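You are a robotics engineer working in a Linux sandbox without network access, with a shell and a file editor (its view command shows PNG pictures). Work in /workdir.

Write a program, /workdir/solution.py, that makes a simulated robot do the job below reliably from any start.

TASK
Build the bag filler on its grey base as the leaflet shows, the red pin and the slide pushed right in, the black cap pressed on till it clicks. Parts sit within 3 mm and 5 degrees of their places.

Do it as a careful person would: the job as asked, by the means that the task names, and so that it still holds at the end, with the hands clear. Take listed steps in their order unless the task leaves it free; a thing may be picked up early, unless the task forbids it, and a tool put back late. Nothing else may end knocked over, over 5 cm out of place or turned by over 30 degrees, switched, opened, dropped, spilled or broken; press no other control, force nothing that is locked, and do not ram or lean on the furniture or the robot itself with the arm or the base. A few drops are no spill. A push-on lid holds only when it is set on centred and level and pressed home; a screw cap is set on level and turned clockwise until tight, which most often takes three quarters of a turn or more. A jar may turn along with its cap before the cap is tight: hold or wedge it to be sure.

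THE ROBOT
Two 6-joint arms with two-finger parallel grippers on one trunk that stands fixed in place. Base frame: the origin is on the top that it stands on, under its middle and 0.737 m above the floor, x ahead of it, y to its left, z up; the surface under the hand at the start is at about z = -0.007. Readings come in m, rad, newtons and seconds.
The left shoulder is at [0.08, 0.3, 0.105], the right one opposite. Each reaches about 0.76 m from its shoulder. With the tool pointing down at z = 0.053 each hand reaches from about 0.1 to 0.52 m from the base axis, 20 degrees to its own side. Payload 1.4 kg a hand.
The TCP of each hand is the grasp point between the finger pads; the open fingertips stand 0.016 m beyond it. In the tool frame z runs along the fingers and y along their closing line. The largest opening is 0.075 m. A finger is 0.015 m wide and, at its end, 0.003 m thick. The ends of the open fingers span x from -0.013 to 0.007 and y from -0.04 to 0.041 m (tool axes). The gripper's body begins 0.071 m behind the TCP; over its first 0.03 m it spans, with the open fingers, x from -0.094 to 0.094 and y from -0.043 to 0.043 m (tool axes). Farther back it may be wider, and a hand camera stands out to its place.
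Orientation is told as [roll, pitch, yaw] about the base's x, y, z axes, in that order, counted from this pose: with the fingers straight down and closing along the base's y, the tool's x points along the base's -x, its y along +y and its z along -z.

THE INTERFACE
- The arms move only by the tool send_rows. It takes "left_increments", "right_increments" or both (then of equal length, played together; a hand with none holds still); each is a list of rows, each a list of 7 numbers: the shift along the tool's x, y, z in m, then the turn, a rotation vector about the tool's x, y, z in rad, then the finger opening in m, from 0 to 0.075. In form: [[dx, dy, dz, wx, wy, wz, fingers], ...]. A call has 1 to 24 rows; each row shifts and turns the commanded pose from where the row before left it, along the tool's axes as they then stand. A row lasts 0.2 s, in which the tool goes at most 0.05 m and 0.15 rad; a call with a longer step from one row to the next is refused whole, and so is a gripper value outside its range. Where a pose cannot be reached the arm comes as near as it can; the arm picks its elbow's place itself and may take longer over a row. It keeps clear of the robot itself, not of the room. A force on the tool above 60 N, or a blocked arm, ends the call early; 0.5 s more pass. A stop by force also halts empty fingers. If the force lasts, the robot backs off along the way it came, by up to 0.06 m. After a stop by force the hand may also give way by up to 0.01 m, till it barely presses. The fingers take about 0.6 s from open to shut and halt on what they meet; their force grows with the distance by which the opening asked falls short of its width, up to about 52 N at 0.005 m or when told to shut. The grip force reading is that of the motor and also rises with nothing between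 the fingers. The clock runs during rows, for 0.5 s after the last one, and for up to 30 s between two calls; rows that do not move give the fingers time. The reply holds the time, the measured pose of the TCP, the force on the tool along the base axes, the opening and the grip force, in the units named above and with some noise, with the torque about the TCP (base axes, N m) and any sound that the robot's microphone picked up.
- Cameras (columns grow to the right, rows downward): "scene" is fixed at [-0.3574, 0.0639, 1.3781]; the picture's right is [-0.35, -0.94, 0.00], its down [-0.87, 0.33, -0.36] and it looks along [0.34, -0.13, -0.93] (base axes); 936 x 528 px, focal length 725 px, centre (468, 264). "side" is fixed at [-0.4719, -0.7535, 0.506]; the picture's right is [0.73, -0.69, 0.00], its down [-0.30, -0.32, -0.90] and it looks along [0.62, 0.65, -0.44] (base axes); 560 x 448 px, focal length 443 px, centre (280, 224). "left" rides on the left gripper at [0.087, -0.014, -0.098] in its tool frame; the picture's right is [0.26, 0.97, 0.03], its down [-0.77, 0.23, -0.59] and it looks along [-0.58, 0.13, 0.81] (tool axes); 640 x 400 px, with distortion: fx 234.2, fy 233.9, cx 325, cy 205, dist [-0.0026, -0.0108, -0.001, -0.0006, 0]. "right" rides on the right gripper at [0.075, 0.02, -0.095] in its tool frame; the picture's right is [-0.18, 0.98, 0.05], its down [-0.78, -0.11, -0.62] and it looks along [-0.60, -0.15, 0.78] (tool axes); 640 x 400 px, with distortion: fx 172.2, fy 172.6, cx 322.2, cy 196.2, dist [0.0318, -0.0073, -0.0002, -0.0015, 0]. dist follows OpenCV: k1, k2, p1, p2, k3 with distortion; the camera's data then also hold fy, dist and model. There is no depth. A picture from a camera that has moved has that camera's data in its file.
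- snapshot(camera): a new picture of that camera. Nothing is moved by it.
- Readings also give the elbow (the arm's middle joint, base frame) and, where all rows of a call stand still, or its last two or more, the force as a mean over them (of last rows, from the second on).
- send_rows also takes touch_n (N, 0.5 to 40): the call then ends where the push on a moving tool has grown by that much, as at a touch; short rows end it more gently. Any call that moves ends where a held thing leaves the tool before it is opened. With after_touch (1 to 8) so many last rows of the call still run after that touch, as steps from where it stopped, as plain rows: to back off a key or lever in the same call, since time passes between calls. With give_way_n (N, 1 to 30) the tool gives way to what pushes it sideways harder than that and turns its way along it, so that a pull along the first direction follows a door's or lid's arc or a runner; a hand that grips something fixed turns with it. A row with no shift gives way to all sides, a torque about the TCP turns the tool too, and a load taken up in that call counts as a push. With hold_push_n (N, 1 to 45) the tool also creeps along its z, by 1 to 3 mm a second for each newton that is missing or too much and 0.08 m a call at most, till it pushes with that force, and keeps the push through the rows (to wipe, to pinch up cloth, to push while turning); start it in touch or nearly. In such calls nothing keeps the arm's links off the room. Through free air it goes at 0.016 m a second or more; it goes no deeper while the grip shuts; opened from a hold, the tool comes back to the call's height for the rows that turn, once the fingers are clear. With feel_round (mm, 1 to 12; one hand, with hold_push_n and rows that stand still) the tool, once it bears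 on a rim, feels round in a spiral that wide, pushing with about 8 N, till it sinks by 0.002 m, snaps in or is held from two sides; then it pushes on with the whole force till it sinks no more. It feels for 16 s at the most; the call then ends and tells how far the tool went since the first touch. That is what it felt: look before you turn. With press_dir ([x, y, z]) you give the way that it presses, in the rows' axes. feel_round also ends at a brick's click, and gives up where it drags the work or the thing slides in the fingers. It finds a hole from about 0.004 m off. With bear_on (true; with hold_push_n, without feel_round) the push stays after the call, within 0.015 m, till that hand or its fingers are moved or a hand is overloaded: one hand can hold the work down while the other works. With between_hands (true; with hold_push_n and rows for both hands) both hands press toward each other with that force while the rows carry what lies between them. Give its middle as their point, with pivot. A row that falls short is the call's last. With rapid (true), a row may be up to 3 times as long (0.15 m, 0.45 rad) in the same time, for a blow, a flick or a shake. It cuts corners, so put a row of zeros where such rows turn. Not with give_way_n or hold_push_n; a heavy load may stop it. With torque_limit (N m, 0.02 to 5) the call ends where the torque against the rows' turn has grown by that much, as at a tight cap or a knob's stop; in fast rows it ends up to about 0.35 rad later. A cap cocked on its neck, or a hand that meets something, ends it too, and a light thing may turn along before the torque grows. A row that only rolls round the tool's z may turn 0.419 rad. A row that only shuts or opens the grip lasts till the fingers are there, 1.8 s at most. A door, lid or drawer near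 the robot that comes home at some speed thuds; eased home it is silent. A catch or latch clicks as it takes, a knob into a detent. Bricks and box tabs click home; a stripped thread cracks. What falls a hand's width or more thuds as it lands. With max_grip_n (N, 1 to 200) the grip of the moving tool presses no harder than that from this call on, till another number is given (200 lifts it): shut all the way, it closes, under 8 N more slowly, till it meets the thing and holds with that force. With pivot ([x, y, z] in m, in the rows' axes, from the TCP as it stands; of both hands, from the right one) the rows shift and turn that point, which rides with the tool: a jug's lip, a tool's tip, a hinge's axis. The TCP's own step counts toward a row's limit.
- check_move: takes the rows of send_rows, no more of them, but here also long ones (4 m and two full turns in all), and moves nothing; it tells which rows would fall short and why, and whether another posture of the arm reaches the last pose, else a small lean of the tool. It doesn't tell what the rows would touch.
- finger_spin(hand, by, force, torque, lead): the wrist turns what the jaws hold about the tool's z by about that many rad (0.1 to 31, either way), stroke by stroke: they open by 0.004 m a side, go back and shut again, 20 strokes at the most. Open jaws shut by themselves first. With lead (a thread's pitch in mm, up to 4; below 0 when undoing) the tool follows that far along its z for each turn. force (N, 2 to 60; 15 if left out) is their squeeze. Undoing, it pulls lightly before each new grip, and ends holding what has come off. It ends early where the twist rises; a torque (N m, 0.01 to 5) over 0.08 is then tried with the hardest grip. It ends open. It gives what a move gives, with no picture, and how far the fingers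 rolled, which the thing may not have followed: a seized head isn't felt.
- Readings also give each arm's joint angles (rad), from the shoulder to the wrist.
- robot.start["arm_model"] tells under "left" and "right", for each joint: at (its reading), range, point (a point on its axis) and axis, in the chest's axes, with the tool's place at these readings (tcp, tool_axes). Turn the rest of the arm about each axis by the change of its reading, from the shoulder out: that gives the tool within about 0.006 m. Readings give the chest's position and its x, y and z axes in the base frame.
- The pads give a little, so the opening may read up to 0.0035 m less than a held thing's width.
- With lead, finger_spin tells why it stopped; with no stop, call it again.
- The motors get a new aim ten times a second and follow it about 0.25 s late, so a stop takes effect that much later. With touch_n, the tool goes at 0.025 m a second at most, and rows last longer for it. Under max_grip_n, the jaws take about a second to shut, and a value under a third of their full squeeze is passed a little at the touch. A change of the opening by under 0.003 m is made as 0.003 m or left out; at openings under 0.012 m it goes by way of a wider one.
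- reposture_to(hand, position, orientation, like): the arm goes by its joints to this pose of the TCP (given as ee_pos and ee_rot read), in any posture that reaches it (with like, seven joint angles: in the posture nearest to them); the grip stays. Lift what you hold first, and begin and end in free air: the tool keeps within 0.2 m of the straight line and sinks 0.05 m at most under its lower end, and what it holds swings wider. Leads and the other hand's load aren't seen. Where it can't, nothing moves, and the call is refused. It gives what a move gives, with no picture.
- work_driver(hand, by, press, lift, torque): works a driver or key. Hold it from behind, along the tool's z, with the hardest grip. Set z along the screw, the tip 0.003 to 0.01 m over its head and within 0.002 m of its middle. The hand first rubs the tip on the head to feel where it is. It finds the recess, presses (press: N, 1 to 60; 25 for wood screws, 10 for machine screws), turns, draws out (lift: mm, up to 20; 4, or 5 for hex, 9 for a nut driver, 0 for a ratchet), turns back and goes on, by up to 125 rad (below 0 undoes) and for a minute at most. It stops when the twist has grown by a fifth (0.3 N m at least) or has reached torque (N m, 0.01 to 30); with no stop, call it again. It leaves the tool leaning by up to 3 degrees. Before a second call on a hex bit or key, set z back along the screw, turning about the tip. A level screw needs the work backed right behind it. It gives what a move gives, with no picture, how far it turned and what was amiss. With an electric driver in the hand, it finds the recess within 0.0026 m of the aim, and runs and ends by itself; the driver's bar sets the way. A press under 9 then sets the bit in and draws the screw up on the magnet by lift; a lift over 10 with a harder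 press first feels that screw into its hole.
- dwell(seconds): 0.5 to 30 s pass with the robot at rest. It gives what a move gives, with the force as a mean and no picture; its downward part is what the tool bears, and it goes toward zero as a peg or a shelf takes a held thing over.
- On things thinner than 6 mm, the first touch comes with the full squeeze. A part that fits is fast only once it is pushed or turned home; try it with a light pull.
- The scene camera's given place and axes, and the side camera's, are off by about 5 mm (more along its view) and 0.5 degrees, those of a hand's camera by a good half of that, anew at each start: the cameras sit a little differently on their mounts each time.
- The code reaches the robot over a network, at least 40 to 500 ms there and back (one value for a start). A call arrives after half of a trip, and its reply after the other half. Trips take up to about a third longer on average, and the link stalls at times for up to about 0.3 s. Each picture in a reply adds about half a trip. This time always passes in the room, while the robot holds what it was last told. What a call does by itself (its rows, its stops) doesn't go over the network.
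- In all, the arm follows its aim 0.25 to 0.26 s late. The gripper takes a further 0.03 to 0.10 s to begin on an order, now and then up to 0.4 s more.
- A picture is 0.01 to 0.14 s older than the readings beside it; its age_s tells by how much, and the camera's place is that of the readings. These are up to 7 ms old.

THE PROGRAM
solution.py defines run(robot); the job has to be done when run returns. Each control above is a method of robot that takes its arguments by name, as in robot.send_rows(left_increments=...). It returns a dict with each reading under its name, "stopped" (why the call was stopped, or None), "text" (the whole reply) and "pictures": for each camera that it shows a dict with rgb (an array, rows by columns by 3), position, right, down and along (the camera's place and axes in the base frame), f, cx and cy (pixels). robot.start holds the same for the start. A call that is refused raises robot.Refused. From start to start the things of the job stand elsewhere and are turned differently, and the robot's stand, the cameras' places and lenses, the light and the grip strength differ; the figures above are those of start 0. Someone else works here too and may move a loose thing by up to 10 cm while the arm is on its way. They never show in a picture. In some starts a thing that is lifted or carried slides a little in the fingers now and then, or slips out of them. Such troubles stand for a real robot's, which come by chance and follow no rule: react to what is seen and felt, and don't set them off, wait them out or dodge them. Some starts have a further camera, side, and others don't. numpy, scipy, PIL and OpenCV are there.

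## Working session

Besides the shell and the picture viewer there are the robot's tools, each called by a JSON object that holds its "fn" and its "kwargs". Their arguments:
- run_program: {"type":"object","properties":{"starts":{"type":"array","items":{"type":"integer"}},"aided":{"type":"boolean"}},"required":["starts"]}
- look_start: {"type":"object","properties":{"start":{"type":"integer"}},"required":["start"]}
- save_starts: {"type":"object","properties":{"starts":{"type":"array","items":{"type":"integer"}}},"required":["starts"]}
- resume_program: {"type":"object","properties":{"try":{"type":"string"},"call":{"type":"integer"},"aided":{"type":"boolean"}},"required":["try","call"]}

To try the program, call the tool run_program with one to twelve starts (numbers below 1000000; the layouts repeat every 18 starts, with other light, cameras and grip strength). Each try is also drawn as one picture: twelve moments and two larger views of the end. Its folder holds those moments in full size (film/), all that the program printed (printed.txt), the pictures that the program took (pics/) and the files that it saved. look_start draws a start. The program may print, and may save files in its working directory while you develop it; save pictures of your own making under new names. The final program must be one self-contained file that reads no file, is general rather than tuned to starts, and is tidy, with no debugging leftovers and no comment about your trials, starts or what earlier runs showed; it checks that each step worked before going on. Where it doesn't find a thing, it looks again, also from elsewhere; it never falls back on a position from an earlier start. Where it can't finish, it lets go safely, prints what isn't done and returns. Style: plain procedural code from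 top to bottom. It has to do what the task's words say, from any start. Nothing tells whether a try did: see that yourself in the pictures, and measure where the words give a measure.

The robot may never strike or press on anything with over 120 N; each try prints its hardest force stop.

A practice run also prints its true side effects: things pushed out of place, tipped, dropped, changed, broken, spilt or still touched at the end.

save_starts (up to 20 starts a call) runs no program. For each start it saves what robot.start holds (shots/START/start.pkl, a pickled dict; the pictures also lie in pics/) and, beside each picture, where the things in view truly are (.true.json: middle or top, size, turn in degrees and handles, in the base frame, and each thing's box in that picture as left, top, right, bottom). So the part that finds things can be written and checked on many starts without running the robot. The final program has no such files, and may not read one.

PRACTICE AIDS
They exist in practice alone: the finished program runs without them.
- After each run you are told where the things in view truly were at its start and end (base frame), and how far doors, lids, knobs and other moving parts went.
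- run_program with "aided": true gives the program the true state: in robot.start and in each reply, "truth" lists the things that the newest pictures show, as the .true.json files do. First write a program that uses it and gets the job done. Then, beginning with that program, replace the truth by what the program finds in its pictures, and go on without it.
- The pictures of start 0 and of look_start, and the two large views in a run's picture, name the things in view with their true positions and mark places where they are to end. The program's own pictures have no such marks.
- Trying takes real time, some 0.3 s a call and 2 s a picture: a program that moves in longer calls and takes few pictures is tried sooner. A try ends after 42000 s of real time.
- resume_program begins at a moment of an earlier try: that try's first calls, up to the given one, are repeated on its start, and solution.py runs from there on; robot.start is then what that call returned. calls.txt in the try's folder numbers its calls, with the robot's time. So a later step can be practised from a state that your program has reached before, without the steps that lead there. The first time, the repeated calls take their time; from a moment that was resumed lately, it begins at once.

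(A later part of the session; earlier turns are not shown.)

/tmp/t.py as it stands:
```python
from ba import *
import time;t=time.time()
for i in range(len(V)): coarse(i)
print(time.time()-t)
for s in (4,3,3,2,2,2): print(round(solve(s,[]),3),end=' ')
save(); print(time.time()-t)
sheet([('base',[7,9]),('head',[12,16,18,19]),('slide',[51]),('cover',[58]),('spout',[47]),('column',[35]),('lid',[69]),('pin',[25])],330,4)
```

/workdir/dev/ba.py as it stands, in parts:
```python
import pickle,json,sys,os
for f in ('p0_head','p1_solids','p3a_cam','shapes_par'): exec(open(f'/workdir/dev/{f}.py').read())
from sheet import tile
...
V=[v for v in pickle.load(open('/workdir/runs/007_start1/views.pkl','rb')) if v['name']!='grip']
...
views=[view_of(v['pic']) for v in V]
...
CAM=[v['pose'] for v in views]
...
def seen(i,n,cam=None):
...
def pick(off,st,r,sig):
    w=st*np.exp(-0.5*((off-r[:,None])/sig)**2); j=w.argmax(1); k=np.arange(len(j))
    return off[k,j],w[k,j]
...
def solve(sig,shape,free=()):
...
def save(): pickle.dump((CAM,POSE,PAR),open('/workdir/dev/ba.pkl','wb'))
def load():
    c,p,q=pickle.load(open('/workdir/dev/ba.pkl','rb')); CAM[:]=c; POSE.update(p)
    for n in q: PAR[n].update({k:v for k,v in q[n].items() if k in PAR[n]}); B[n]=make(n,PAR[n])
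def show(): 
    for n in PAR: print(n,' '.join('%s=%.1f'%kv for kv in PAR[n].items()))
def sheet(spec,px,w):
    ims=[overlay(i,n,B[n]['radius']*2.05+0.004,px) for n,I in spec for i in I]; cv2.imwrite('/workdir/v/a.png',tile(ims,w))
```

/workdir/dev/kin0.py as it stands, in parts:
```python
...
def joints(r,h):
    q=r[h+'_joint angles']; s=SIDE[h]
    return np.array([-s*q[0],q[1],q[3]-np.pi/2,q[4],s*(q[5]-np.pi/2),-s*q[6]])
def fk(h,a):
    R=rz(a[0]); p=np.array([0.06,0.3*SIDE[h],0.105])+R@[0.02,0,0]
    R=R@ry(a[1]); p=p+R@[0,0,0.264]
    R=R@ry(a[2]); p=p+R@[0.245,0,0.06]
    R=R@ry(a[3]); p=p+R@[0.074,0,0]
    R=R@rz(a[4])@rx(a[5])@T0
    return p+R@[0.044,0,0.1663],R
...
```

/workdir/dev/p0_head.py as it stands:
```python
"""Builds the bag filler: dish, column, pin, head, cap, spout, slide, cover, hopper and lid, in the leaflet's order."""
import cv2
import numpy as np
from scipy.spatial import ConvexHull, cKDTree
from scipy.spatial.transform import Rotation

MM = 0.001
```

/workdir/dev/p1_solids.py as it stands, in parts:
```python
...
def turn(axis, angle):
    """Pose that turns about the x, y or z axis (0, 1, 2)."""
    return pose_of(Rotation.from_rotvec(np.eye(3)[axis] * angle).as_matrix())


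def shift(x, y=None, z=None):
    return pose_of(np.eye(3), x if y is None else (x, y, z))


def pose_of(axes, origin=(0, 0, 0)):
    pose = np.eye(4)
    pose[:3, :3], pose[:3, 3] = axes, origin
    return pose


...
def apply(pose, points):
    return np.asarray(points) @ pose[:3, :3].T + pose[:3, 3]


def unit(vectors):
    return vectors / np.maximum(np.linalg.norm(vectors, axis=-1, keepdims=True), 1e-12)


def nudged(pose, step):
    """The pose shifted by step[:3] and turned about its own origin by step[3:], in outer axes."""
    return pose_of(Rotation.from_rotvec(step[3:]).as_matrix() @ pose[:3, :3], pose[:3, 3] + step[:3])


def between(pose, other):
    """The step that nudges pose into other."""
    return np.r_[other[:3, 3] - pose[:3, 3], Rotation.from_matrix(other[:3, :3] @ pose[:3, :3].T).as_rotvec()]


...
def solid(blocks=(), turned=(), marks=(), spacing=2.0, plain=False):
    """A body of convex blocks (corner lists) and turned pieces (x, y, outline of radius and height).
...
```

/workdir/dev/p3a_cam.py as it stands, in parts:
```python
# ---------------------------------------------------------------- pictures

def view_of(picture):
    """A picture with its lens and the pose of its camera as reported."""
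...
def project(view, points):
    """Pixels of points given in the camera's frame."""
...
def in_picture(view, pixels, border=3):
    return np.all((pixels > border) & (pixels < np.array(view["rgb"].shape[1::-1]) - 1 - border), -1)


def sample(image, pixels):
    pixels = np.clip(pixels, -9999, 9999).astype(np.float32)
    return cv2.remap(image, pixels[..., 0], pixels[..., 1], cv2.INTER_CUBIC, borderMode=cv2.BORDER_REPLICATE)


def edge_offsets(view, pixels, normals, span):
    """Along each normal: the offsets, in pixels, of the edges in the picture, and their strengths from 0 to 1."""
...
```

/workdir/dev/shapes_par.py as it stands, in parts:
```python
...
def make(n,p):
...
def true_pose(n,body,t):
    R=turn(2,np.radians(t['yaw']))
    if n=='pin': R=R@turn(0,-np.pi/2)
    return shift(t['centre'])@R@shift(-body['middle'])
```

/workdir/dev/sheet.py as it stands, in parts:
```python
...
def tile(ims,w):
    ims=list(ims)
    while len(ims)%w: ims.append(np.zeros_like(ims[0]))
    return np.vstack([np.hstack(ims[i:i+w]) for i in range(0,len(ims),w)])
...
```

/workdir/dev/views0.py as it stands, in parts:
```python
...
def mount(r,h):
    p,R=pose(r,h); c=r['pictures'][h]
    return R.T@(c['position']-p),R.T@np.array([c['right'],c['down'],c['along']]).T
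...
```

View /workdir/v/a.png

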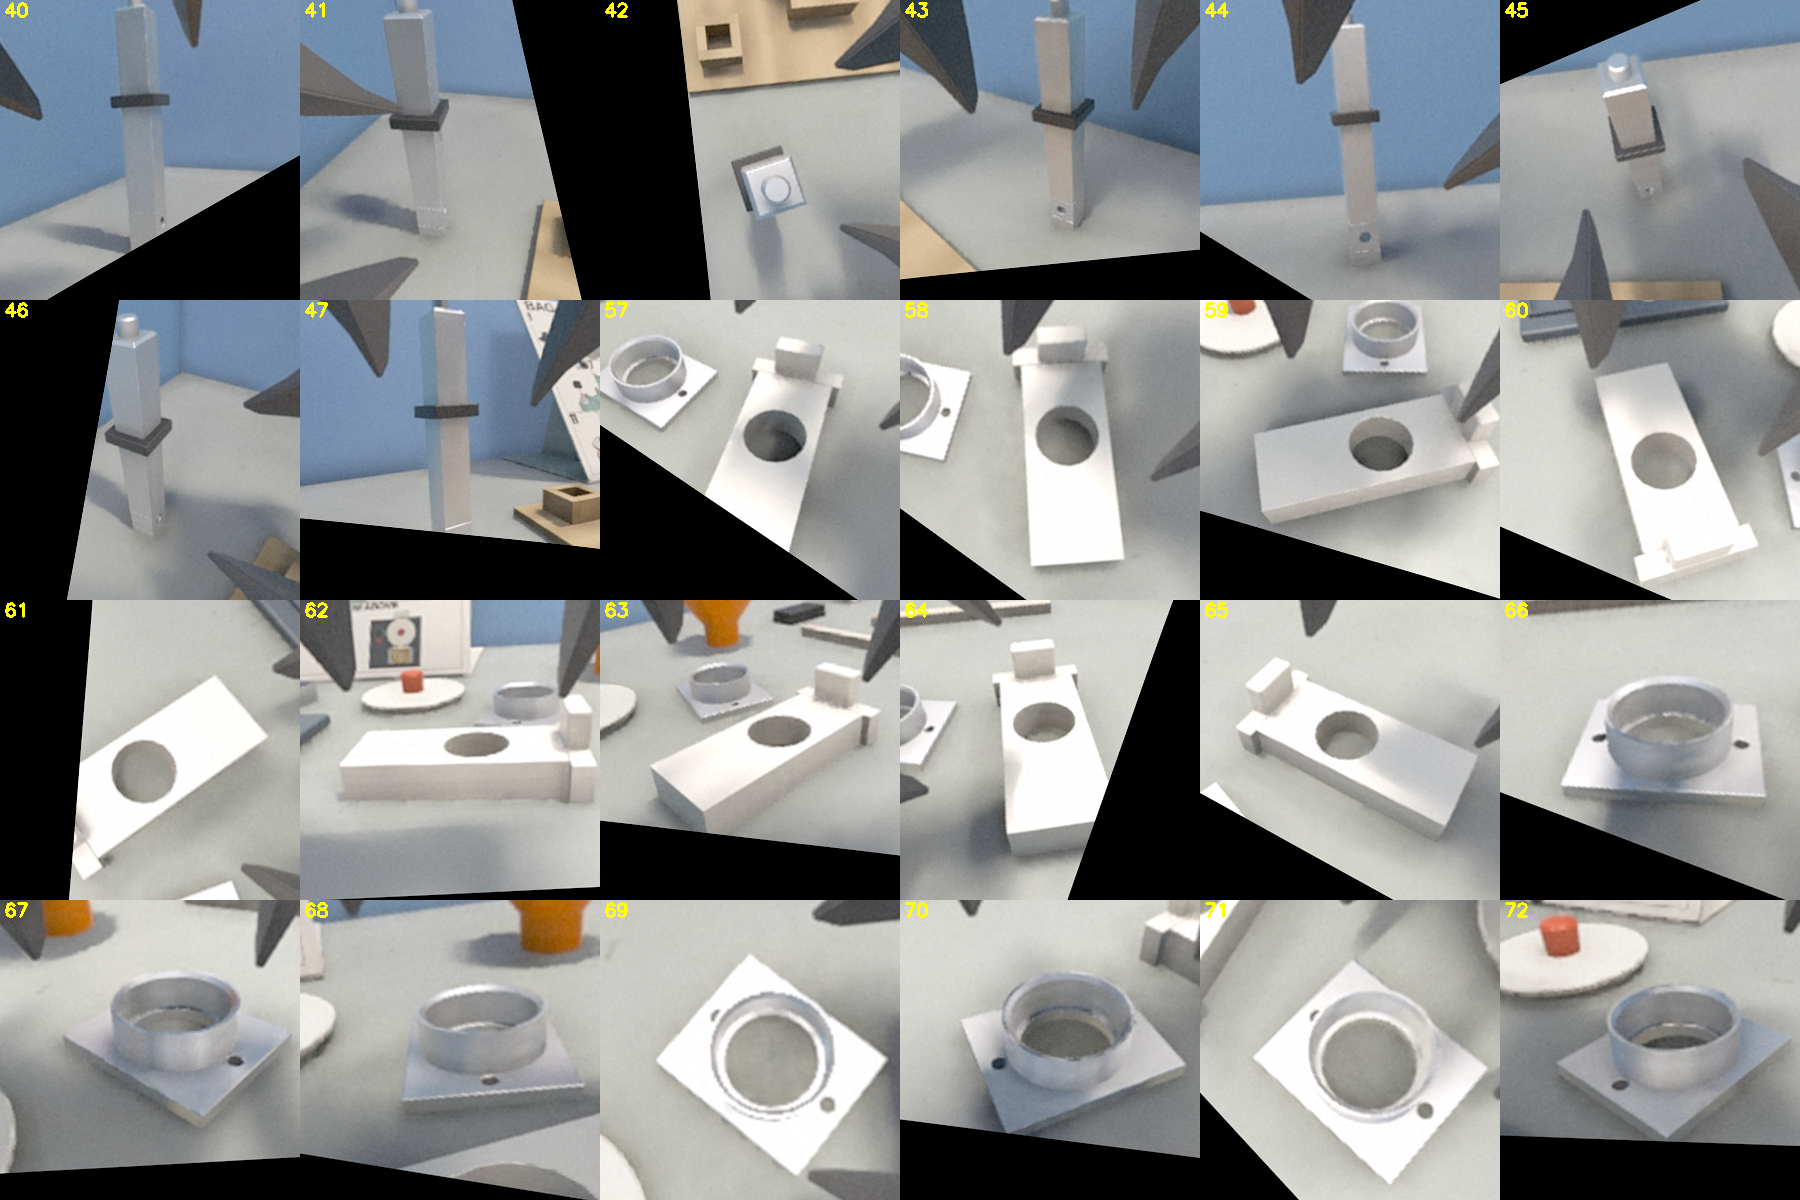

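```bash
cd /workdir
cd dev; cp /tmp/t.py t.py; python3 t.py
```

```text
10.725600481033325
0.563 0.54 0.554 0.491 0.497 0.501 21.812272548675537
```

View /workdir/v/a.png

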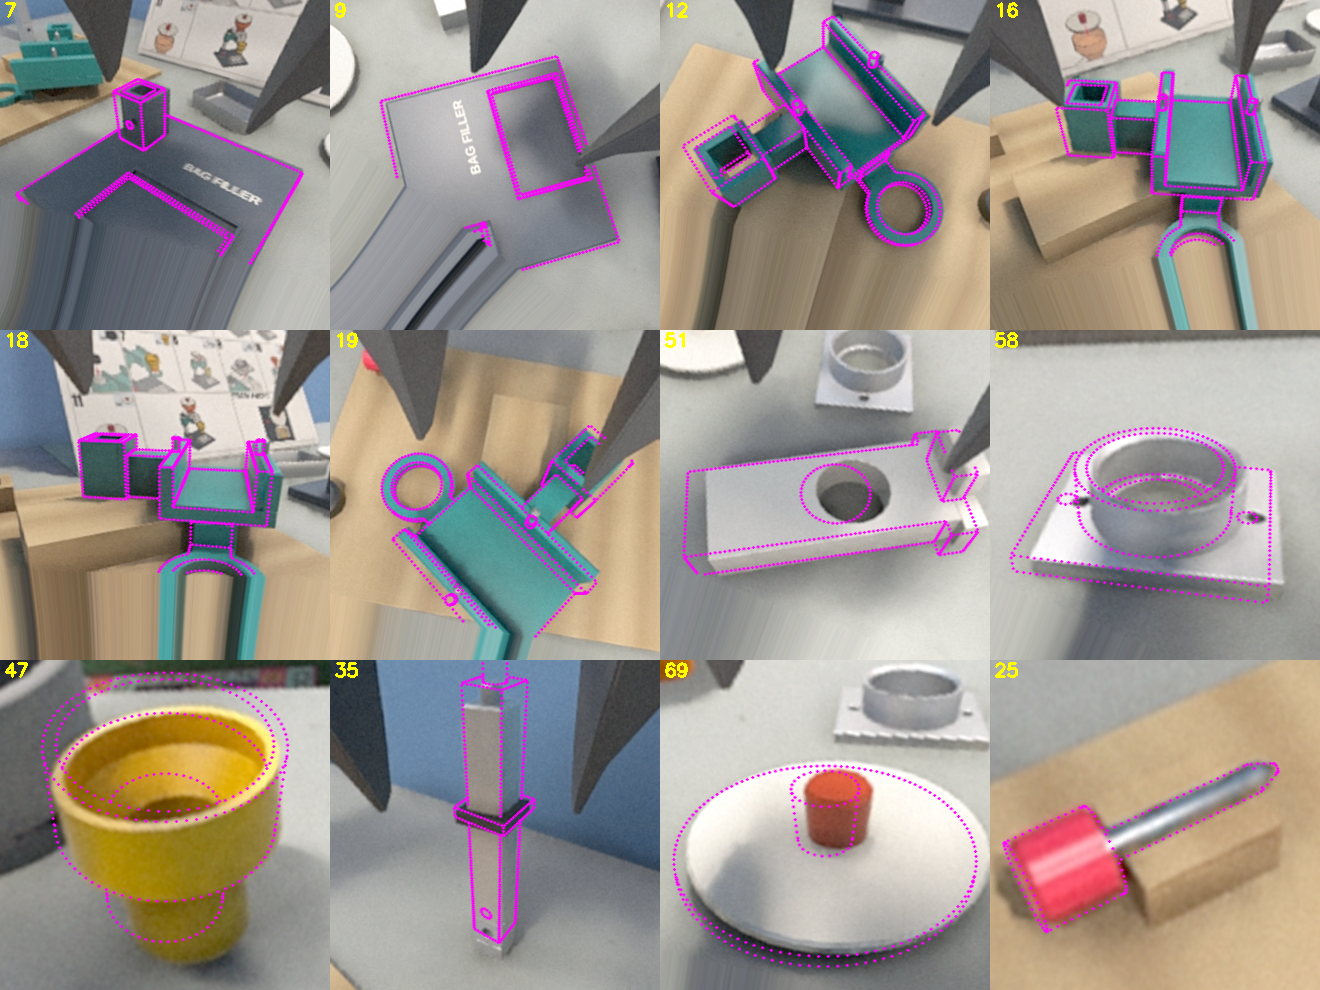

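```bash
cd /workdir/dev; cat > err.py <<'E'
from ba import *
import ba
exec(open('kin0.py').read())
from scipy.optimize import least_squares
R0=np.diag([-1.,1,-1])
def tool(r): return pose_of(Rotation.from_euler('xyz',r['left_ee_rot']).as_matrix()@R0,r['left_ee_pos'])
Q=np.array([joints(v['r'],'left') for v in V]); MT=inv(tool(V[0]['r']))@views[0]['pose']
def frames(a):
    F=[shift(0.06,.3,.105)@turn(2,a[0])]; F.append(F[-1]@shift(.02,0,0)@turn(1,a[1])); F.append(F[-1]@shift(0,0,.264)@turn(1,a[2]))
    F.append(F[-1]@shift(.245,0,.06)@turn(1,a[3])); F.append(F[-1]@shift(.074,0,0)@turn(2,a[4])); F.append(F[-1]@turn(0,a[5])); return F
AX=[2,1,1,1,2,0]
def torque(a):
    F=frames(a); ms=[(1,1.47,(0,0,.13)),(2,.98,(.12,0,.05)),(3,.47,(.06,0,0)),(4,.4,(0,0,0)),(5,.6,(.07,0,-.01))]
    return np.array([sum(np.cross(apply(F[k],c)-F[j][:3,3],[0,0,-9.81*m])@F[j][:3,AX[j]] for k,m,c in ms if k>=j) for j in range(6)])
TQ=np.array([torque(a) for a in Q])
def model(x,i):
    d=x[:6]+x[6:12]*TQ[i]+x[12:18]*np.tanh(TQ[i]/0.05)*[0,1,1,1,1,1]
    p,R=fk('left',Q[i]+d); p0,R0_=fk('left',Q[i])
    return nudged(pose_of(R,p),np.r_[x[24:27],0,0,0])@inv(pose_of(R0_,p0))@tool(V[i]['r'])@nudged(MT,x[18:24])
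def fit(I):
    f=lambda x:np.r_[np.concatenate([between(model(x,i),CAM[i])/np.array([.002]*3+[.01]*3) for i in I]),x[:6]/.05,x[6:12]/.05,x[12:18]/.02,x[18:21]/.003,x[21:24]/.006,x[24:27]/.002]
    s=least_squares(f,np.zeros(27),loss='cauchy',x_scale=.01); x=s.x
    print('off',np.degrees(x[:6]),'flex deg/Nm',np.degrees(x[6:12]),'play',np.degrees(x[12:18]),'mount',x[18:21]*1e3,np.degrees(x[21:24]),'base',x[24:]*1e3)
    E=np.array([between(model(x,i),CAM[i]) for i in I]); print('med',np.median(abs(E),0)*([1e3]*3+[57.3]*3))
    return x
def score(i):
    w=[]
    for n in B:
        ok,P,uv,nr,eye=seen(i,n)
        if ok.sum()>5 and np.linalg.norm(eye)<.4: w.append(pick(*edge_offsets(views[i],uv[ok],nr[ok],3),np.zeros(ok.sum()),1)[1])
    return np.concatenate(w).mean()
E
cat > t.py <<'E'
from err import *
load()
for it in range(3):
    sc=np.array([score(i) for i in range(len(V))]); print('score',np.percentile(sc,[10,50,90]))
    x=fit([i for i in range(len(V)) if sc[i]>np.percentile(sc,40 if it<2 else 10)])
    old=list(CAM)
    for i in range(len(V)): CAM[i]=model(x,i)
    for s in (6,4,3,2,2): solve(s,[])
    for i in range(len(V)):
        if score(i)<sc[i]: CAM[i]=old[i]
    for s in (3,2,2,1.5,1.5): solve(s,[n for n in PAR if n!='hopper'] if it else [])
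show(); save()
E
time python3 t.py
```

```text
score [0.24 0.35 0.46]
off [-0.24  0.35  0.48  1.05  0.2   4.31] flex deg/Nm [ 0.   -0.06 -0.2   1.77  1.24  0.07] play [-0.    0.05  0.08 -0.21  0.11  0.31] mount [ 4.01 -4.59  1.85] [-0.99  0.06  0.05] base [ 1.79 -0.51 -0.08]
med [2.34 1.76 1.2  0.43 0.53 0.58]
score [0.29 0.43 0.52]
off [-0.3  -0.52 -0.45  1.    0.32  4.97] flex deg/Nm [ 0.    0.06  0.15  0.41  1.73 -0.06] play [-0.   -0.08 -0.07  0.07  0.    0.01] mount [ 6.33 -0.52  0.35] [-0.22 -0.22  0.03] base [ 4.2  -1.28 -0.02]
med [1.29 1.46 1.47 0.32 0.28 0.29]
score [0.38 0.57 0.67]
off [-0.18 -0.11  0.02  0.9   0.28  5.13] flex deg/Nm [ 0.    0.04  0.    0.62 -0.04 -0.  ] play [-0.   -0.02  0.    0.07  0.16  0.01] mount [ 7.58  0.26 -0.75] [-0.08 -0.34  0.  ] base [ 3.87 -1.97  0.63]
med [0.68 0.59 0.91 0.25 0.25 0.18]
base t=10.5 sx=-55.4 sy=35.3 si=10.0 sw=5.8 fx=20.0 fy=-41.9 fa=48.0 fb=30.3 fw=0.2 fh=13.7 hz=34.1 hr=3.2
dish r=9.8 t=0.7
column w=10.0 c0=93.0 c1=100.3 top=158.1 sr=4.1 hz=22.8 hr=2.8
pin h=14.6 sr=3.0 tip=3.8 tr=0.0
head si=10.0 sw=5.4 s0=22.4 s1=59.9 aw=9.0 a0=22.3 a1=49.8 cx=75.4 ci=25.1 co=32.7 y0=-45.0 y1=47.1 f0=21.9 f1=31.6 w1=52.5 px=28.9 pr=2.1 ry=-77.6 ro=26.1 ri=17.8 rt=7.0 hw=12.3 h0=-46.1 h1=-38.4
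cap ch=2.8
spout tr=15.9 ti=14.1 sh=34.1 ri=24.0 d1=44.3 d0=33.6
slide w=24.2 t=20.8 y0=-56.8 c=11.0 hw=13.3 h0=-56.8 h1=-45.6 hr=17.6
cover t=5.1 ro=23.4 ri=22.9 hi=19.0 px=28.6 pr=2.7
hopper nr=20.0 nh=20.0 ch=55.0 ri=46.0 ni=17.0
lid p=8.2 pr=41.8 t=9.1 k0=9.3 k1=9.9
real	1m24.509s
user	1m32.318s
sys	0m0.732s
```

```bash
cd /workdir/dev; cat > t.py <<'E'
from err import *
load()
PAR['base'].update(fw=2.5,fa=46.,fb=29.,si=10.6,sw=5.);PAR['cover'].update(ri=21.,ro=24.,hi=18.);PAR['lid'].update(p=5.,pr=44.);PAR['cap'].update(ch=1.5);PAR['pin'].update(tr=1.)
for n in PAR: B[n]=make(n,PAR[n])
for it in range(2):
    sc=np.array([score(i) for i in range(len(V))]); print('score',np.percentile(sc,[10,50,90]))
    x=fit([i for i in range(len(V)) if sc[i]>np.percentile(sc,10)])
    old=list(CAM)
    for i in range(len(V)): CAM[i]=model(x,i)
    for s in (3,2,2,1.5): solve(s,[])
    for i in range(len(V)):
        if score(i)<sc[i]: CAM[i]=old[i]
    for s in (1.5,1.2,1,1,1,1): solve(s,[n for n in PAR if n!='hopper'])
show(); save(); np.save('x.npy',x)
print({n:(between(true_pose(n,B[n],T[TRUE[n]]),POSE[n])[[0,1,5]]*[1e3,1e3,57.3]).round(1).tolist() for n in B})
sheet([('base',[6,8]),('head',[12,13,21,22]),('slide',[55]),('cover',[59]),('spout',[47]),('column',[35]),('lid',[69]),('dish',[45])],380,4)
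E
time python3 t.py
```

```text
score [0.4  0.55 0.65]
off [-0.21 -0.12 -0.16  0.92  0.31  5.14] flex deg/Nm [ 0.    0.05  0.05  0.57 -0.79  0.01] play [ 0.   -0.02 -0.03  0.07  0.24 -0.03] mount [ 7.66  0.39 -1.23] [-0.03 -0.32 -0.  ] base [ 4.08 -2.09  0.42]
med [0.64 0.65 0.89 0.23 0.22 0.18]
score [0.4  0.58 0.7 ]
off [-0.17 -0.15 -0.18  0.75  0.33  5.18] flex deg/Nm [-0.    0.05  0.09  0.61 -0.79 -0.01] play [ 0.   -0.02 -0.03  0.06  0.23 -0.09] mount [ 7.65  0.46 -0.75] [-0.02 -0.31 -0.  ] base [ 3.94 -2.51  1.58]
med [0.79 0.6  0.8  0.27 0.27 0.18]
base t=10.5 sx=-55.2 sy=35.3 si=10.0 sw=5.8 fx=19.9 fy=-41.9 fa=47.9 fb=30.4 fw=0.2 fh=13.8 hz=34.2 hr=3.2
dish r=9.7 t=0.6
column w=9.9 c0=93.5 c1=100.5 top=158.0 sr=4.6 hz=22.9 hr=3.1
pin h=14.6 sr=2.2 tip=3.9 tr=0.2
head si=10.0 sw=5.4 s0=22.4 s1=60.0 aw=9.0 a0=22.4 a1=49.8 cx=75.4 ci=25.0 co=32.7 y0=-45.0 y1=47.0 f0=22.1 f1=31.7 w1=52.5 px=28.8 pr=2.3 ry=-77.4 ro=26.1 ri=17.8 rt=6.9 hw=12.3 h0=-45.1 h1=-38.5
cap ch=2.8
spout tr=15.8 ti=14.0 sh=34.2 ri=24.0 d1=44.3 d0=33.9
slide w=24.2 t=20.6 y0=-56.9 c=11.3 hw=13.3 h0=-56.3 h1=-45.5 hr=17.6
cover t=5.1 ro=23.3 ri=23.0 hi=18.9 px=28.6 pr=2.7
hopper nr=20.0 nh=20.0 ch=55.0 ri=46.0 ni=17.0
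lid p=8.3 pr=42.2 t=9.1 k0=9.3 k1=9.6
{'base': [-0.2, -0.2, 0.0], 'dish': [-0.2, 0.3, 0.2], 'column': [0.0, 1.5, 0.2], 'pin': [0.4, 1.7, -0.3], 'head': [0.2, 0.7, -0.5], 'cap': [-1.6, 1.3, 0.0], 'spout': [-0.7, -1.3, -0.0], 'slide': [0.3, -1.0, 0.4], 'cover': [0.5, -0.9, 0.2], 'hopper': [1.4, -1.4, -0.0], 'lid': [-0.1, -0.6, 0.0]}
real	0m59.713s
user	1m9.794s
sys	0m0.699s
```

View /workdir/v/a.png

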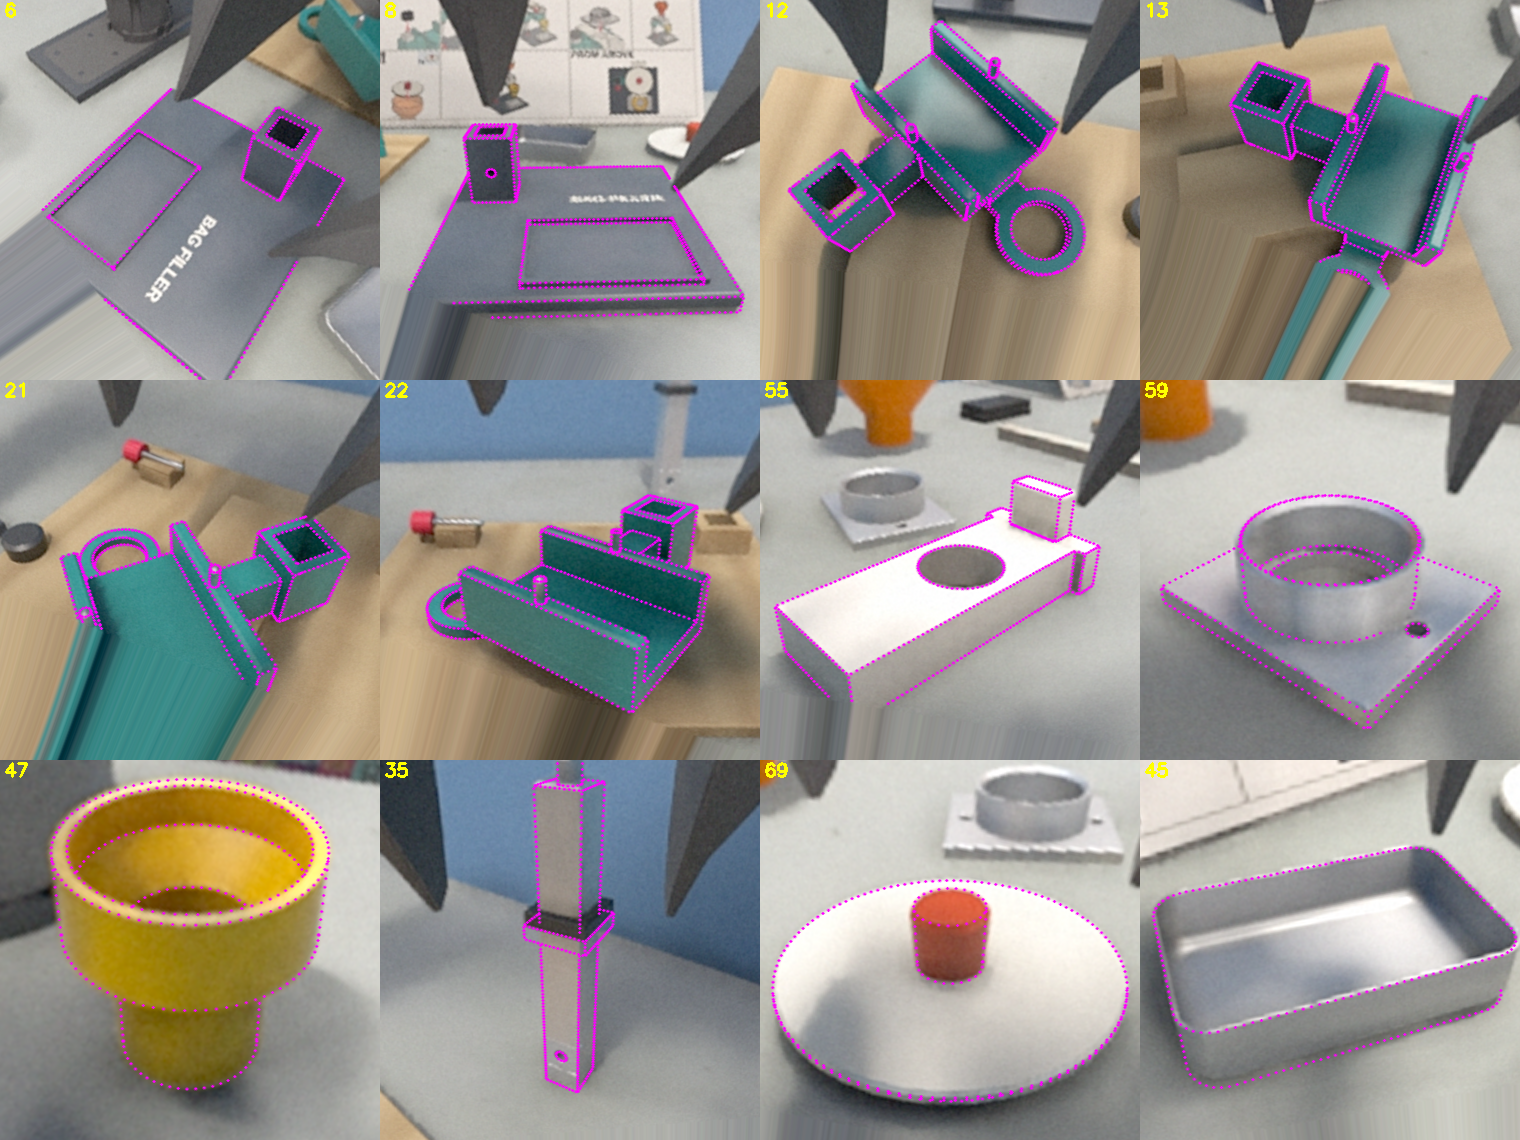

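```bash
cd /workdir/dev
cat > t.py <<'E'
from err import *
load()
PAR['column'].update(c0=100.,c1=106.); B['column']=make('column',PAR['column'])
for s in (2,1.5,1,1,1,1): solve(s,['column'])
print(PAR['column']); save()
I=[i for i,v in enumerate(V)]
m=np.median([views[i]['rgb'] for i in I],0)[170:,90:570]
a=cv2.resize(((m/m.max())**.6*255).astype('u1')[...,::-1],None,fx=3,fy=3,interpolation=cv2.INTER_CUBIC)
for u in range(100,570,20): cv2.putText(a,str(u),((u-90)*3-12,12),0,.4,(0,0,255)); a[14:,(u-90)*3+1][::6]=(0,0,255)
for v in range(180,400,20): cv2.putText(a,str(v),(0,(v-170)*3+4),0,.4,(0,0,255)); a[(v-170)*3+1,30:][::6]=(0,0,255)
cv2.imwrite('../v/a.png',a); print(MT,views[0]['f'],views[0]['centre'])
E
python3 t.py
```

```text
{'w': 9.941032541467436, 'c0': 100.63388645239527, 'c1': 107.33976286772622, 'top': 158.3133073254925, 'sr': 4.938608899834278, 'hz': 22.428898332633068, 'hr': 3.205203278105742}
[[ 0.15 -0.75 -0.64  0.08]
 [ 0.98  0.06  0.16 -0.02]
 [-0.08 -0.66  0.75 -0.1 ]
 [ 0.    0.    0.    1.  ]] [278.2 278.6] [314.4 196.5]
```

View /workdir/v/a.png

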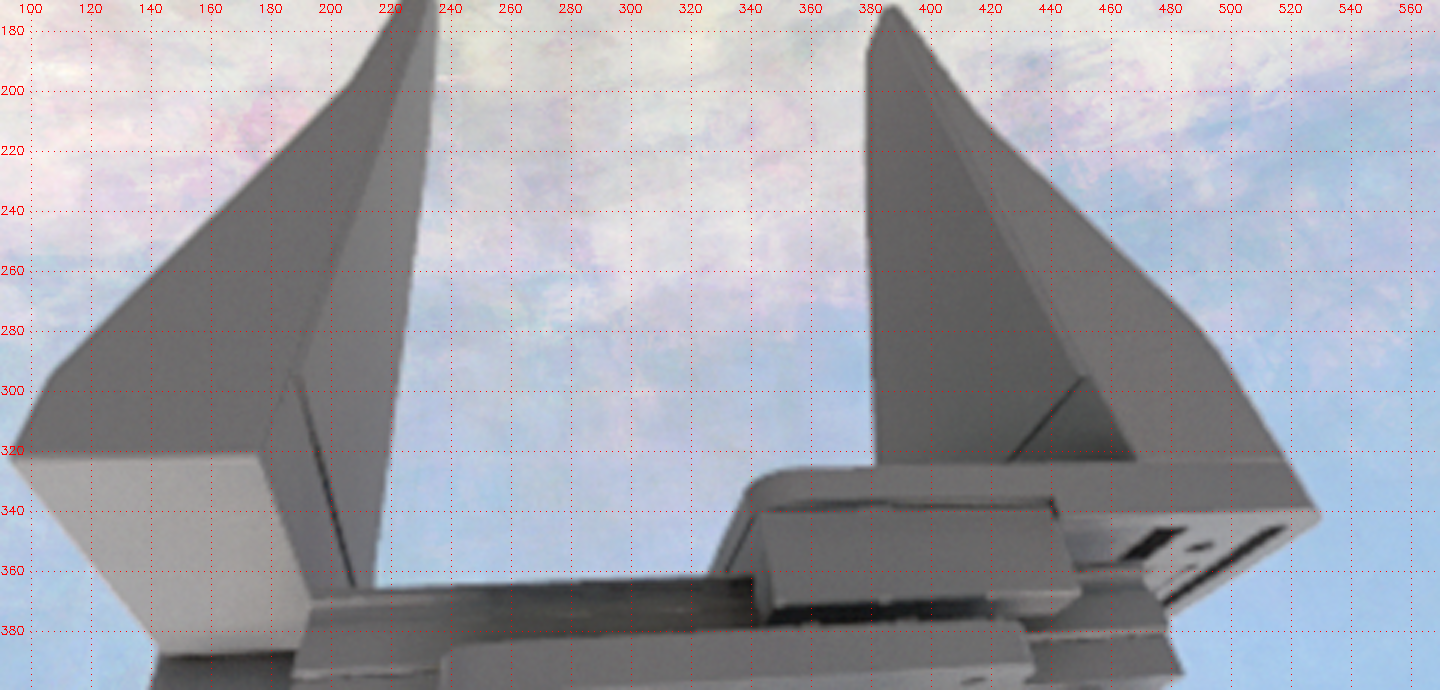

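```bash
cd /workdir/dev; cat > t.py <<'E'
from err import *
x=np.load('x.npy'); M=nudged(MT,x[18:24])
for nm,a,b in (('tip',(232,161),(387,171)),('knee',(206,199),(414,206)),('outer',(93,322),(517,323)),('inner',(176,321),(468,323)),('line',(189,295),(451,295))):
    f=lambda p:np.r_[project(views[0],apply(inv(M),p*[1,-1,1]*MM))-a,project(views[0],apply(inv(M),p*MM))-b]
    s=least_squares(f,[0,40,-30.]); print(nm,s.x,s.fun)
def onplane(uv,y): return least_squares(lambda p:project(views[0],apply(inv(M),np.array([p[0],y,p[1]])*MM))-uv,[0,-20.]).x
print([onplane(u,37.5) for u in ((387,171),(379,187),(379,240),(381,320),(468,323))],[onplane(u,-37.5) for u in ((235,180),(228,260),(214,364))])
G=[v for v in pickle.load(open('/workdir/runs/007_start1/views.pkl','rb')) if v['name']=='grip']
ims=[]
for k,y in ((0,37.5),(5,37.5),(7,37.5)):
    v=view_of(G[k]['pic']); r=G[k]['r']; V.append(G[k]); q=joints(r,'left'); 
    import err; err.Q=np.vstack([err.Q,q]); err.TQ=np.vstack([err.TQ,torque(q)]); C=model(x,len(V)-1)
    TR=pose_of(Rotation.from_euler('xyz',r['right_ee_rot']).as_matrix()@R0,r['right_ee_pos']); print(apply(inv(TR),C[:3,3]))
    z,xx=np.meshgrid(np.linspace(-160,40,500),np.linspace(-120,120,600))
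    im=sample(v['rgb'],project(v,apply(inv(C)@TR,np.stack([xx,z*0+y,z],-1)*MM))); im=((im.clip(0,255)/255)**.5*255).astype('u1')[...,::-1].copy()
    im[::50,::4]=(0,0,255); im[::4,::50]=(0,0,255); cv2.circle(im,(400,300),4,(0,255,0),-1); ims.append(im)
cv2.imwrite('../v/a.png',np.hstack(ims))
E
python3 t.py
```

```text
tip [ 5.26 39.54 17.62] [ 0.12 -1.35 -0.12  1.48]
knee [ 2.79 46.7  -6.94] [ 0.16 -2.65 -0.18  3.  ]
outer [  3.11  64.35 -59.83] [-0.01  2.11 -0.04 -2.7 ]
inner [  6.9   42.81 -61.48] [ 0.03  2.12 -0.01 -2.52]
line [  5.73  41.93 -52.61] [ 0.   -0.82 -0.01  0.96]
[array([ 8.54, 14.22]), array([-3.43, 15.88]), array([-21.59,  -5.96]), array([-44.74, -37.29]), array([ 12.93, -64.98])] [array([-1.37, 10.47]), array([-25.21, -18.31]), array([-38.94, -56.28])]
[-0.16  0.18 -0.09]
[-0.06  0.21  0.03]
[-0.06  0.12  0.14]
```

View /workdir/v/a.png

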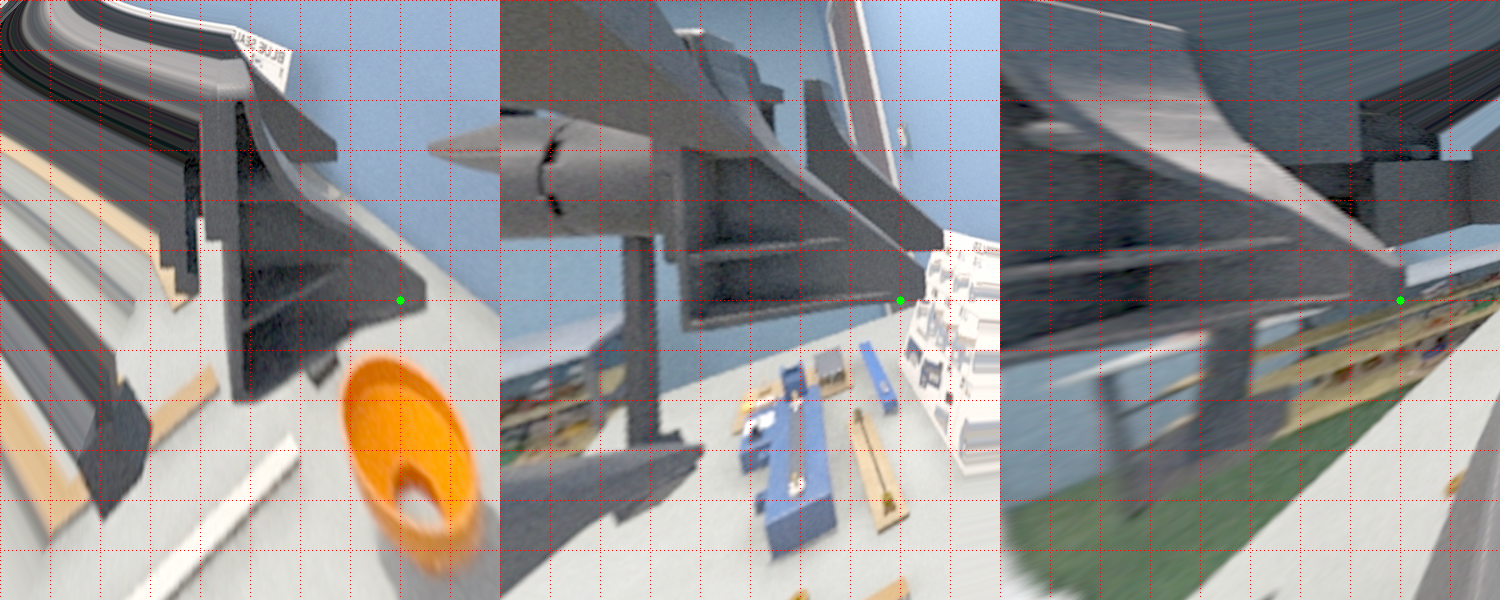

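```bash
cd /workdir/dev
cat > fing.py <<'E'
import pickle,glob
for f in ('p0_head','p1_solids','p3a_cam'): exec(open(f'/workdir/dev/{f}.py').read())
np.set_printoptions(precision=1,suppress=True,linewidth=200)
R0=np.diag([-1.,1,-1])
S=[]
for f in sorted(glob.glob('/workdir/shots/*/start.pkl'),key=lambda s:int(s.split('/')[-2])):
    d=pickle.load(open(f,'rb'))
    for h in ('left','right'):
        v=view_of(d['pictures'][h]); S.append((v,inv(pose_of(Rotation.from_euler('xyz',d[h+'_ee_rot']).as_matrix()@R0,d[h+'_ee_pos']))@v['pose'],d[h+'_opening']*500))
# vertices: 0 tip back, 1 back edge low, 2 tip front, 3 knee1, 4 knee2, 5 outer corner, 6 inner corner
VX=np.array([[-6,0,16],[-44,0,-35],[6,2.5,16],[4,9,-7],[3,24,-48],[3,27,-60],[7,5,-61.]])
E_=[(0,1,20),(2,3,10),(3,4,16),(4,5,4),(5,6,8),(0,2,3)]
def pts(VX,half):
    P,T=[],[]
    for s in (-1,1):
        W=(VX+[0,half,0])*[1,s,1]
        for a,b,n in E_:
            if (a,b)==(5,6) and s>0: continue
            t=(np.arange(n)+.5)[:,None]/n; P.append(W[a]*(1-t)+W[b]*t); T.append(np.tile(unit(W[b]-W[a]),(n,1)))
    return np.vstack(P)*MM,np.vstack(T)
def pick(off,st,sig):
    w=st*np.exp(-0.5*(off/sig)**2); j=w.argmax(1); k=np.arange(len(j)); return off[k,j],w[k,j]
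def nrm(v,M,P,T):
    uv=project(v,apply(inv(M),P)); return uv,unit(project(v,apply(inv(M),P+1e-4*T))-uv)[:,::-1]*[1,-1]
M=[s[1] for s in S]
for i,(v,m,half) in enumerate(S):
    P,T=pts(VX,half); uv,N=nrm(v,m,P,T)
    g=cv2.GaussianBlur(v['tone'],(0,0),1.2); gx,gy=cv2.Sobel(g,-1,1,0)/8,cv2.Sobel(g,-1,0,1)/8
    xx,xy,yy=[cv2.GaussianBlur((a*b).sum(2),(0,0),1) for a,b in((gx,gx),(gx,gy),(gy,gy))]
    mm=xx+yy+9; A,Bq=(xx-yy)/mm,2*xy/mm; c2,s2=N[:,0]**2-N[:,1]**2,2*N[:,0]*N[:,1]
    G=np.mgrid[-10:10.1:1,-10:10.1:1,-10:10.1:1].reshape(3,-1).T*MM
    uv=project(v,apply(inv(m),P-G[:,None])).round().astype(int); u,w=uv[...,0].clip(0,639),uv[...,1].clip(0,399)
    j=((A[w,u]*c2+Bq[w,u]*s2).mean(1)-(G**2).sum(1)*300).argmax(); M[i]=nudged(m,np.r_[G[j],0,0,0])
V0=VX.copy()
for sig in (3,2,2,1.5,1.5,1,1,1,1,1):
    n=6*len(S); H=np.zeros((n+21,n+21)); g=np.zeros(n+21); sc=[]
    for i,(v,m,half) in enumerate(S):
        P,T=pts(VX,half); uv,N=nrm(v,M[i],P,T); r,w=pick(*edge_offsets(v,uv,N,int(2.5*sig)+1),sig); w=w*in_picture(v,uv); sc.append(w.mean())
        f=lambda m,Q:((project(v,apply(inv(m),Q))-uv)*N).sum(1)
        J=np.array([f(nudged(M[i],e*1e-6),P)/1e-6 for e in np.eye(6)]+[f(M[i],pts(VX+e.reshape(7,3)*1e-3,half)[0])/1e-3 for e in np.eye(21)]).T
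        idx=np.r_[6*i:6*i+6,n:n+21]; H[np.ix_(idx,idx)]+=J.T@(J*w[:,None]); g[idx]+=J.T@(w*r)
        W=1/np.array([.003]*3+[.005]*3)**2; s=slice(6*i,6*i+6); H[s,s]+=np.diag(W); g[s]+=W*between(M[i],m)
    W=np.full((7,3),0.3); W[[0,2],2]=1e3; W[0,1]=1e3; H[n:,n:]+=np.diag(W.ravel()); g[n:]+=(W*(V0-VX)).ravel()
    x=np.linalg.solve(H,g); VX=VX+x[n:].reshape(7,3)
    for i in range(len(S)): M[i]=nudged(M[i],x[6*i:6*i+6])
print(VX.tolist().__repr__()[:0],VX.round(1).tolist(),np.percentile(sc,[0,10,50,90])*100)
D=np.array([between(s[1],m) for s,m in zip(S,M)])*([1e3]*3+[57.3]*3); print(D.mean(0),D.std(0),abs(D).max(0),'start1 left',D[2])
Dc=np.array([s[1][:3,:3].T@d[:3] for s,d in zip(S,D)]); print('in cam axes',Dc.std(0))
E
python3 fing.py
```

```text
 [[-5.4, -0.0, 16.0], [-45.6, 1.3, -33.6], [6.5, 1.6, 16.0], [6.7, 7.1, -14.0], [7.1, 22.2, -51.2], [1.2, 28.1, -61.0], [6.5, 5.1, -63.2]] [76.5 81.5 87.7 90.7]
[-0.2  0.6 -0.4 -0.  -0.  -0. ] [2.6 2.  3.2 0.3 0.1 0.1] [5.9 4.2 8.5 0.6 0.2 0.3] start1 left [ 5.9  1.  -2.7  0.1 -0.1 -0.1]
in cam axes [1.9 2.  3.7]
```

{"fn": "save_starts", "kwargs": {"starts": [100,101,102,103,104,105,106,107,108,109,110,111,112,113,114,115,116,117,118,119]}}

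```text
shots/100: start.pkl, pics/000_scene.true.json, pics/000_right.true.json, pics/000_left.true.json, pics/000_side.true.json
shots/101: start.pkl, pics/000_scene.true.json, pics/000_right.true.json, pics/000_left.true.json, pics/000_side.true.json
shots/102: start.pkl, pics/000_scene.true.json, pics/000_right.true.json, pics/000_left.true.json, pics/000_side.true.json
shots/103: start.pkl, pics/000_scene.true.json, pics/000_right.true.json, pics/000_left.true.json, pics/000_side.true.json
shots/104: start.pkl, pics/000_scene.true.json, pics/000_right.true.json, pics/000_left.true.json, pics/000_side.true.json
shots/105: start.pkl, pics/000_scene.true.json, pics/000_right.true.json, pics/000_left.true.json, pics/000_side.true.json
shots/106: start.pkl, pics/000_scene.true.json, pics/000_right.true.json, pics/000_left.true.json, pics/000_side.true.json
shots/107: start.pkl, pics/000_scene.true.json, pics/000_right.true.json, pics/000_left.true.json, pics/000_side.true.json
shots/108: start.pkl, pics/000_scene.true.json, pics/000_right.true.json, pics/000_left.true.json, pics/000_side.true.json
shots/109: start.pkl, pics/000_scene.true.json, pics/000_right.true.json, pics/000_left.true.json, pics/000_side.true.json
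shots/110: start.pkl, pics/000_scene.true.json, pics/000_right.true.json, pics/000_left.true.json, pics/000_side.true.json
shots/111: start.pkl, pics/000_scene.true.json, pics/000_right.true.json, pics/000_left.true.json, pics/000_side.true.json
shots/112: start.pkl, pics/000_scene.true.json, pics/000_right.true.json, pics/000_left.true.json, pics/000_side.true.json
shots/113: start.pkl, pics/000_scene.true.json, pics/000_right.true.json, pics/000_left.true.json, pics/000_side.true.json
start 114: the simulator could not run this start; take another
shots/115: start.pkl, pics/000_scene.true.json, pics/000_right.true.json, pics/000_left.true.json, pics/000_side.true.json
shots/116: start.pkl, pics/000_scene.true.json, pics/000_right.true.json, pics/000_left.true.json, pics/000_side.true.json
shots/117: start.pkl, pics/000_scene.true.json, pics/000_right.true.json, pics/000_left.true.json, pics/000_side.true.json
shots/118: start.pkl, pics/000_scene.true.json, pics/000_right.true.json, pics/000_left.true.json, pics/000_side.true.json
shots/119: start.pkl, pics/000_scene.true.json, pics/000_right.true.json, pics/000_left.true.json, pics/000_side.true.json
```

```bash
cd /workdir/dev
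cat > t.py <<'E'
from err import *
load()
BP=shift(0.258,0.461,-0.009)@turn(2,np.radians(-85))
def ortho(I,z,x0,x1,y0,y1,s):
    X,Y=np.meshgrid(np.arange(x0,x1,1/s),np.arange(y1,y0,-1/s)); L=[]
    for i in I:
        Pc=apply(inv(CAM[i])@BP,np.stack([X,Y,X*0+z],-1)*MM); uv=project(views[i],Pc); im=sample(views[i]['rgb'],uv)
        ok=in_picture(views[i],uv)&(Pc[...,2]>.02); ok&=~MASK[uv[...,1].clip(0,399).astype(int),uv[...,0].clip(0,639).astype(int)]; im[~ok]=np.nan; L.append(im)
    im=((np.nan_to_num(np.nanmedian(L,0)).clip(0,255)/255)**.8*255).astype('u1')[...,::-1].copy()
    for x in range(x0,x1,20): im[::5,int((x-x0)*s)]=(255,0,0); cv2.putText(im,str(x),(int((x-x0)*s),10),0,.35,(0,0,255))
    for y in range(y1,y0,-20): im[int((y1-y)*s),::5]=(255,0,0); cv2.putText(im,str(y),(0,int((y1-y)*s)),0,.35,(0,0,255))
    return im
import warnings; warnings.simplefilter('ignore')
I=list(range(12,30))
cv2.imwrite('../v/a.png',np.hstack([ortho(I,z,-120,120,-150,150,2.4) for z in (8,23,30)]))
print(apply(inv(BP),POSE['pin'][:3,3])*1e3)
E
python3 t.py
```

```text
[ -70.52 -125.85   24.  ]
```

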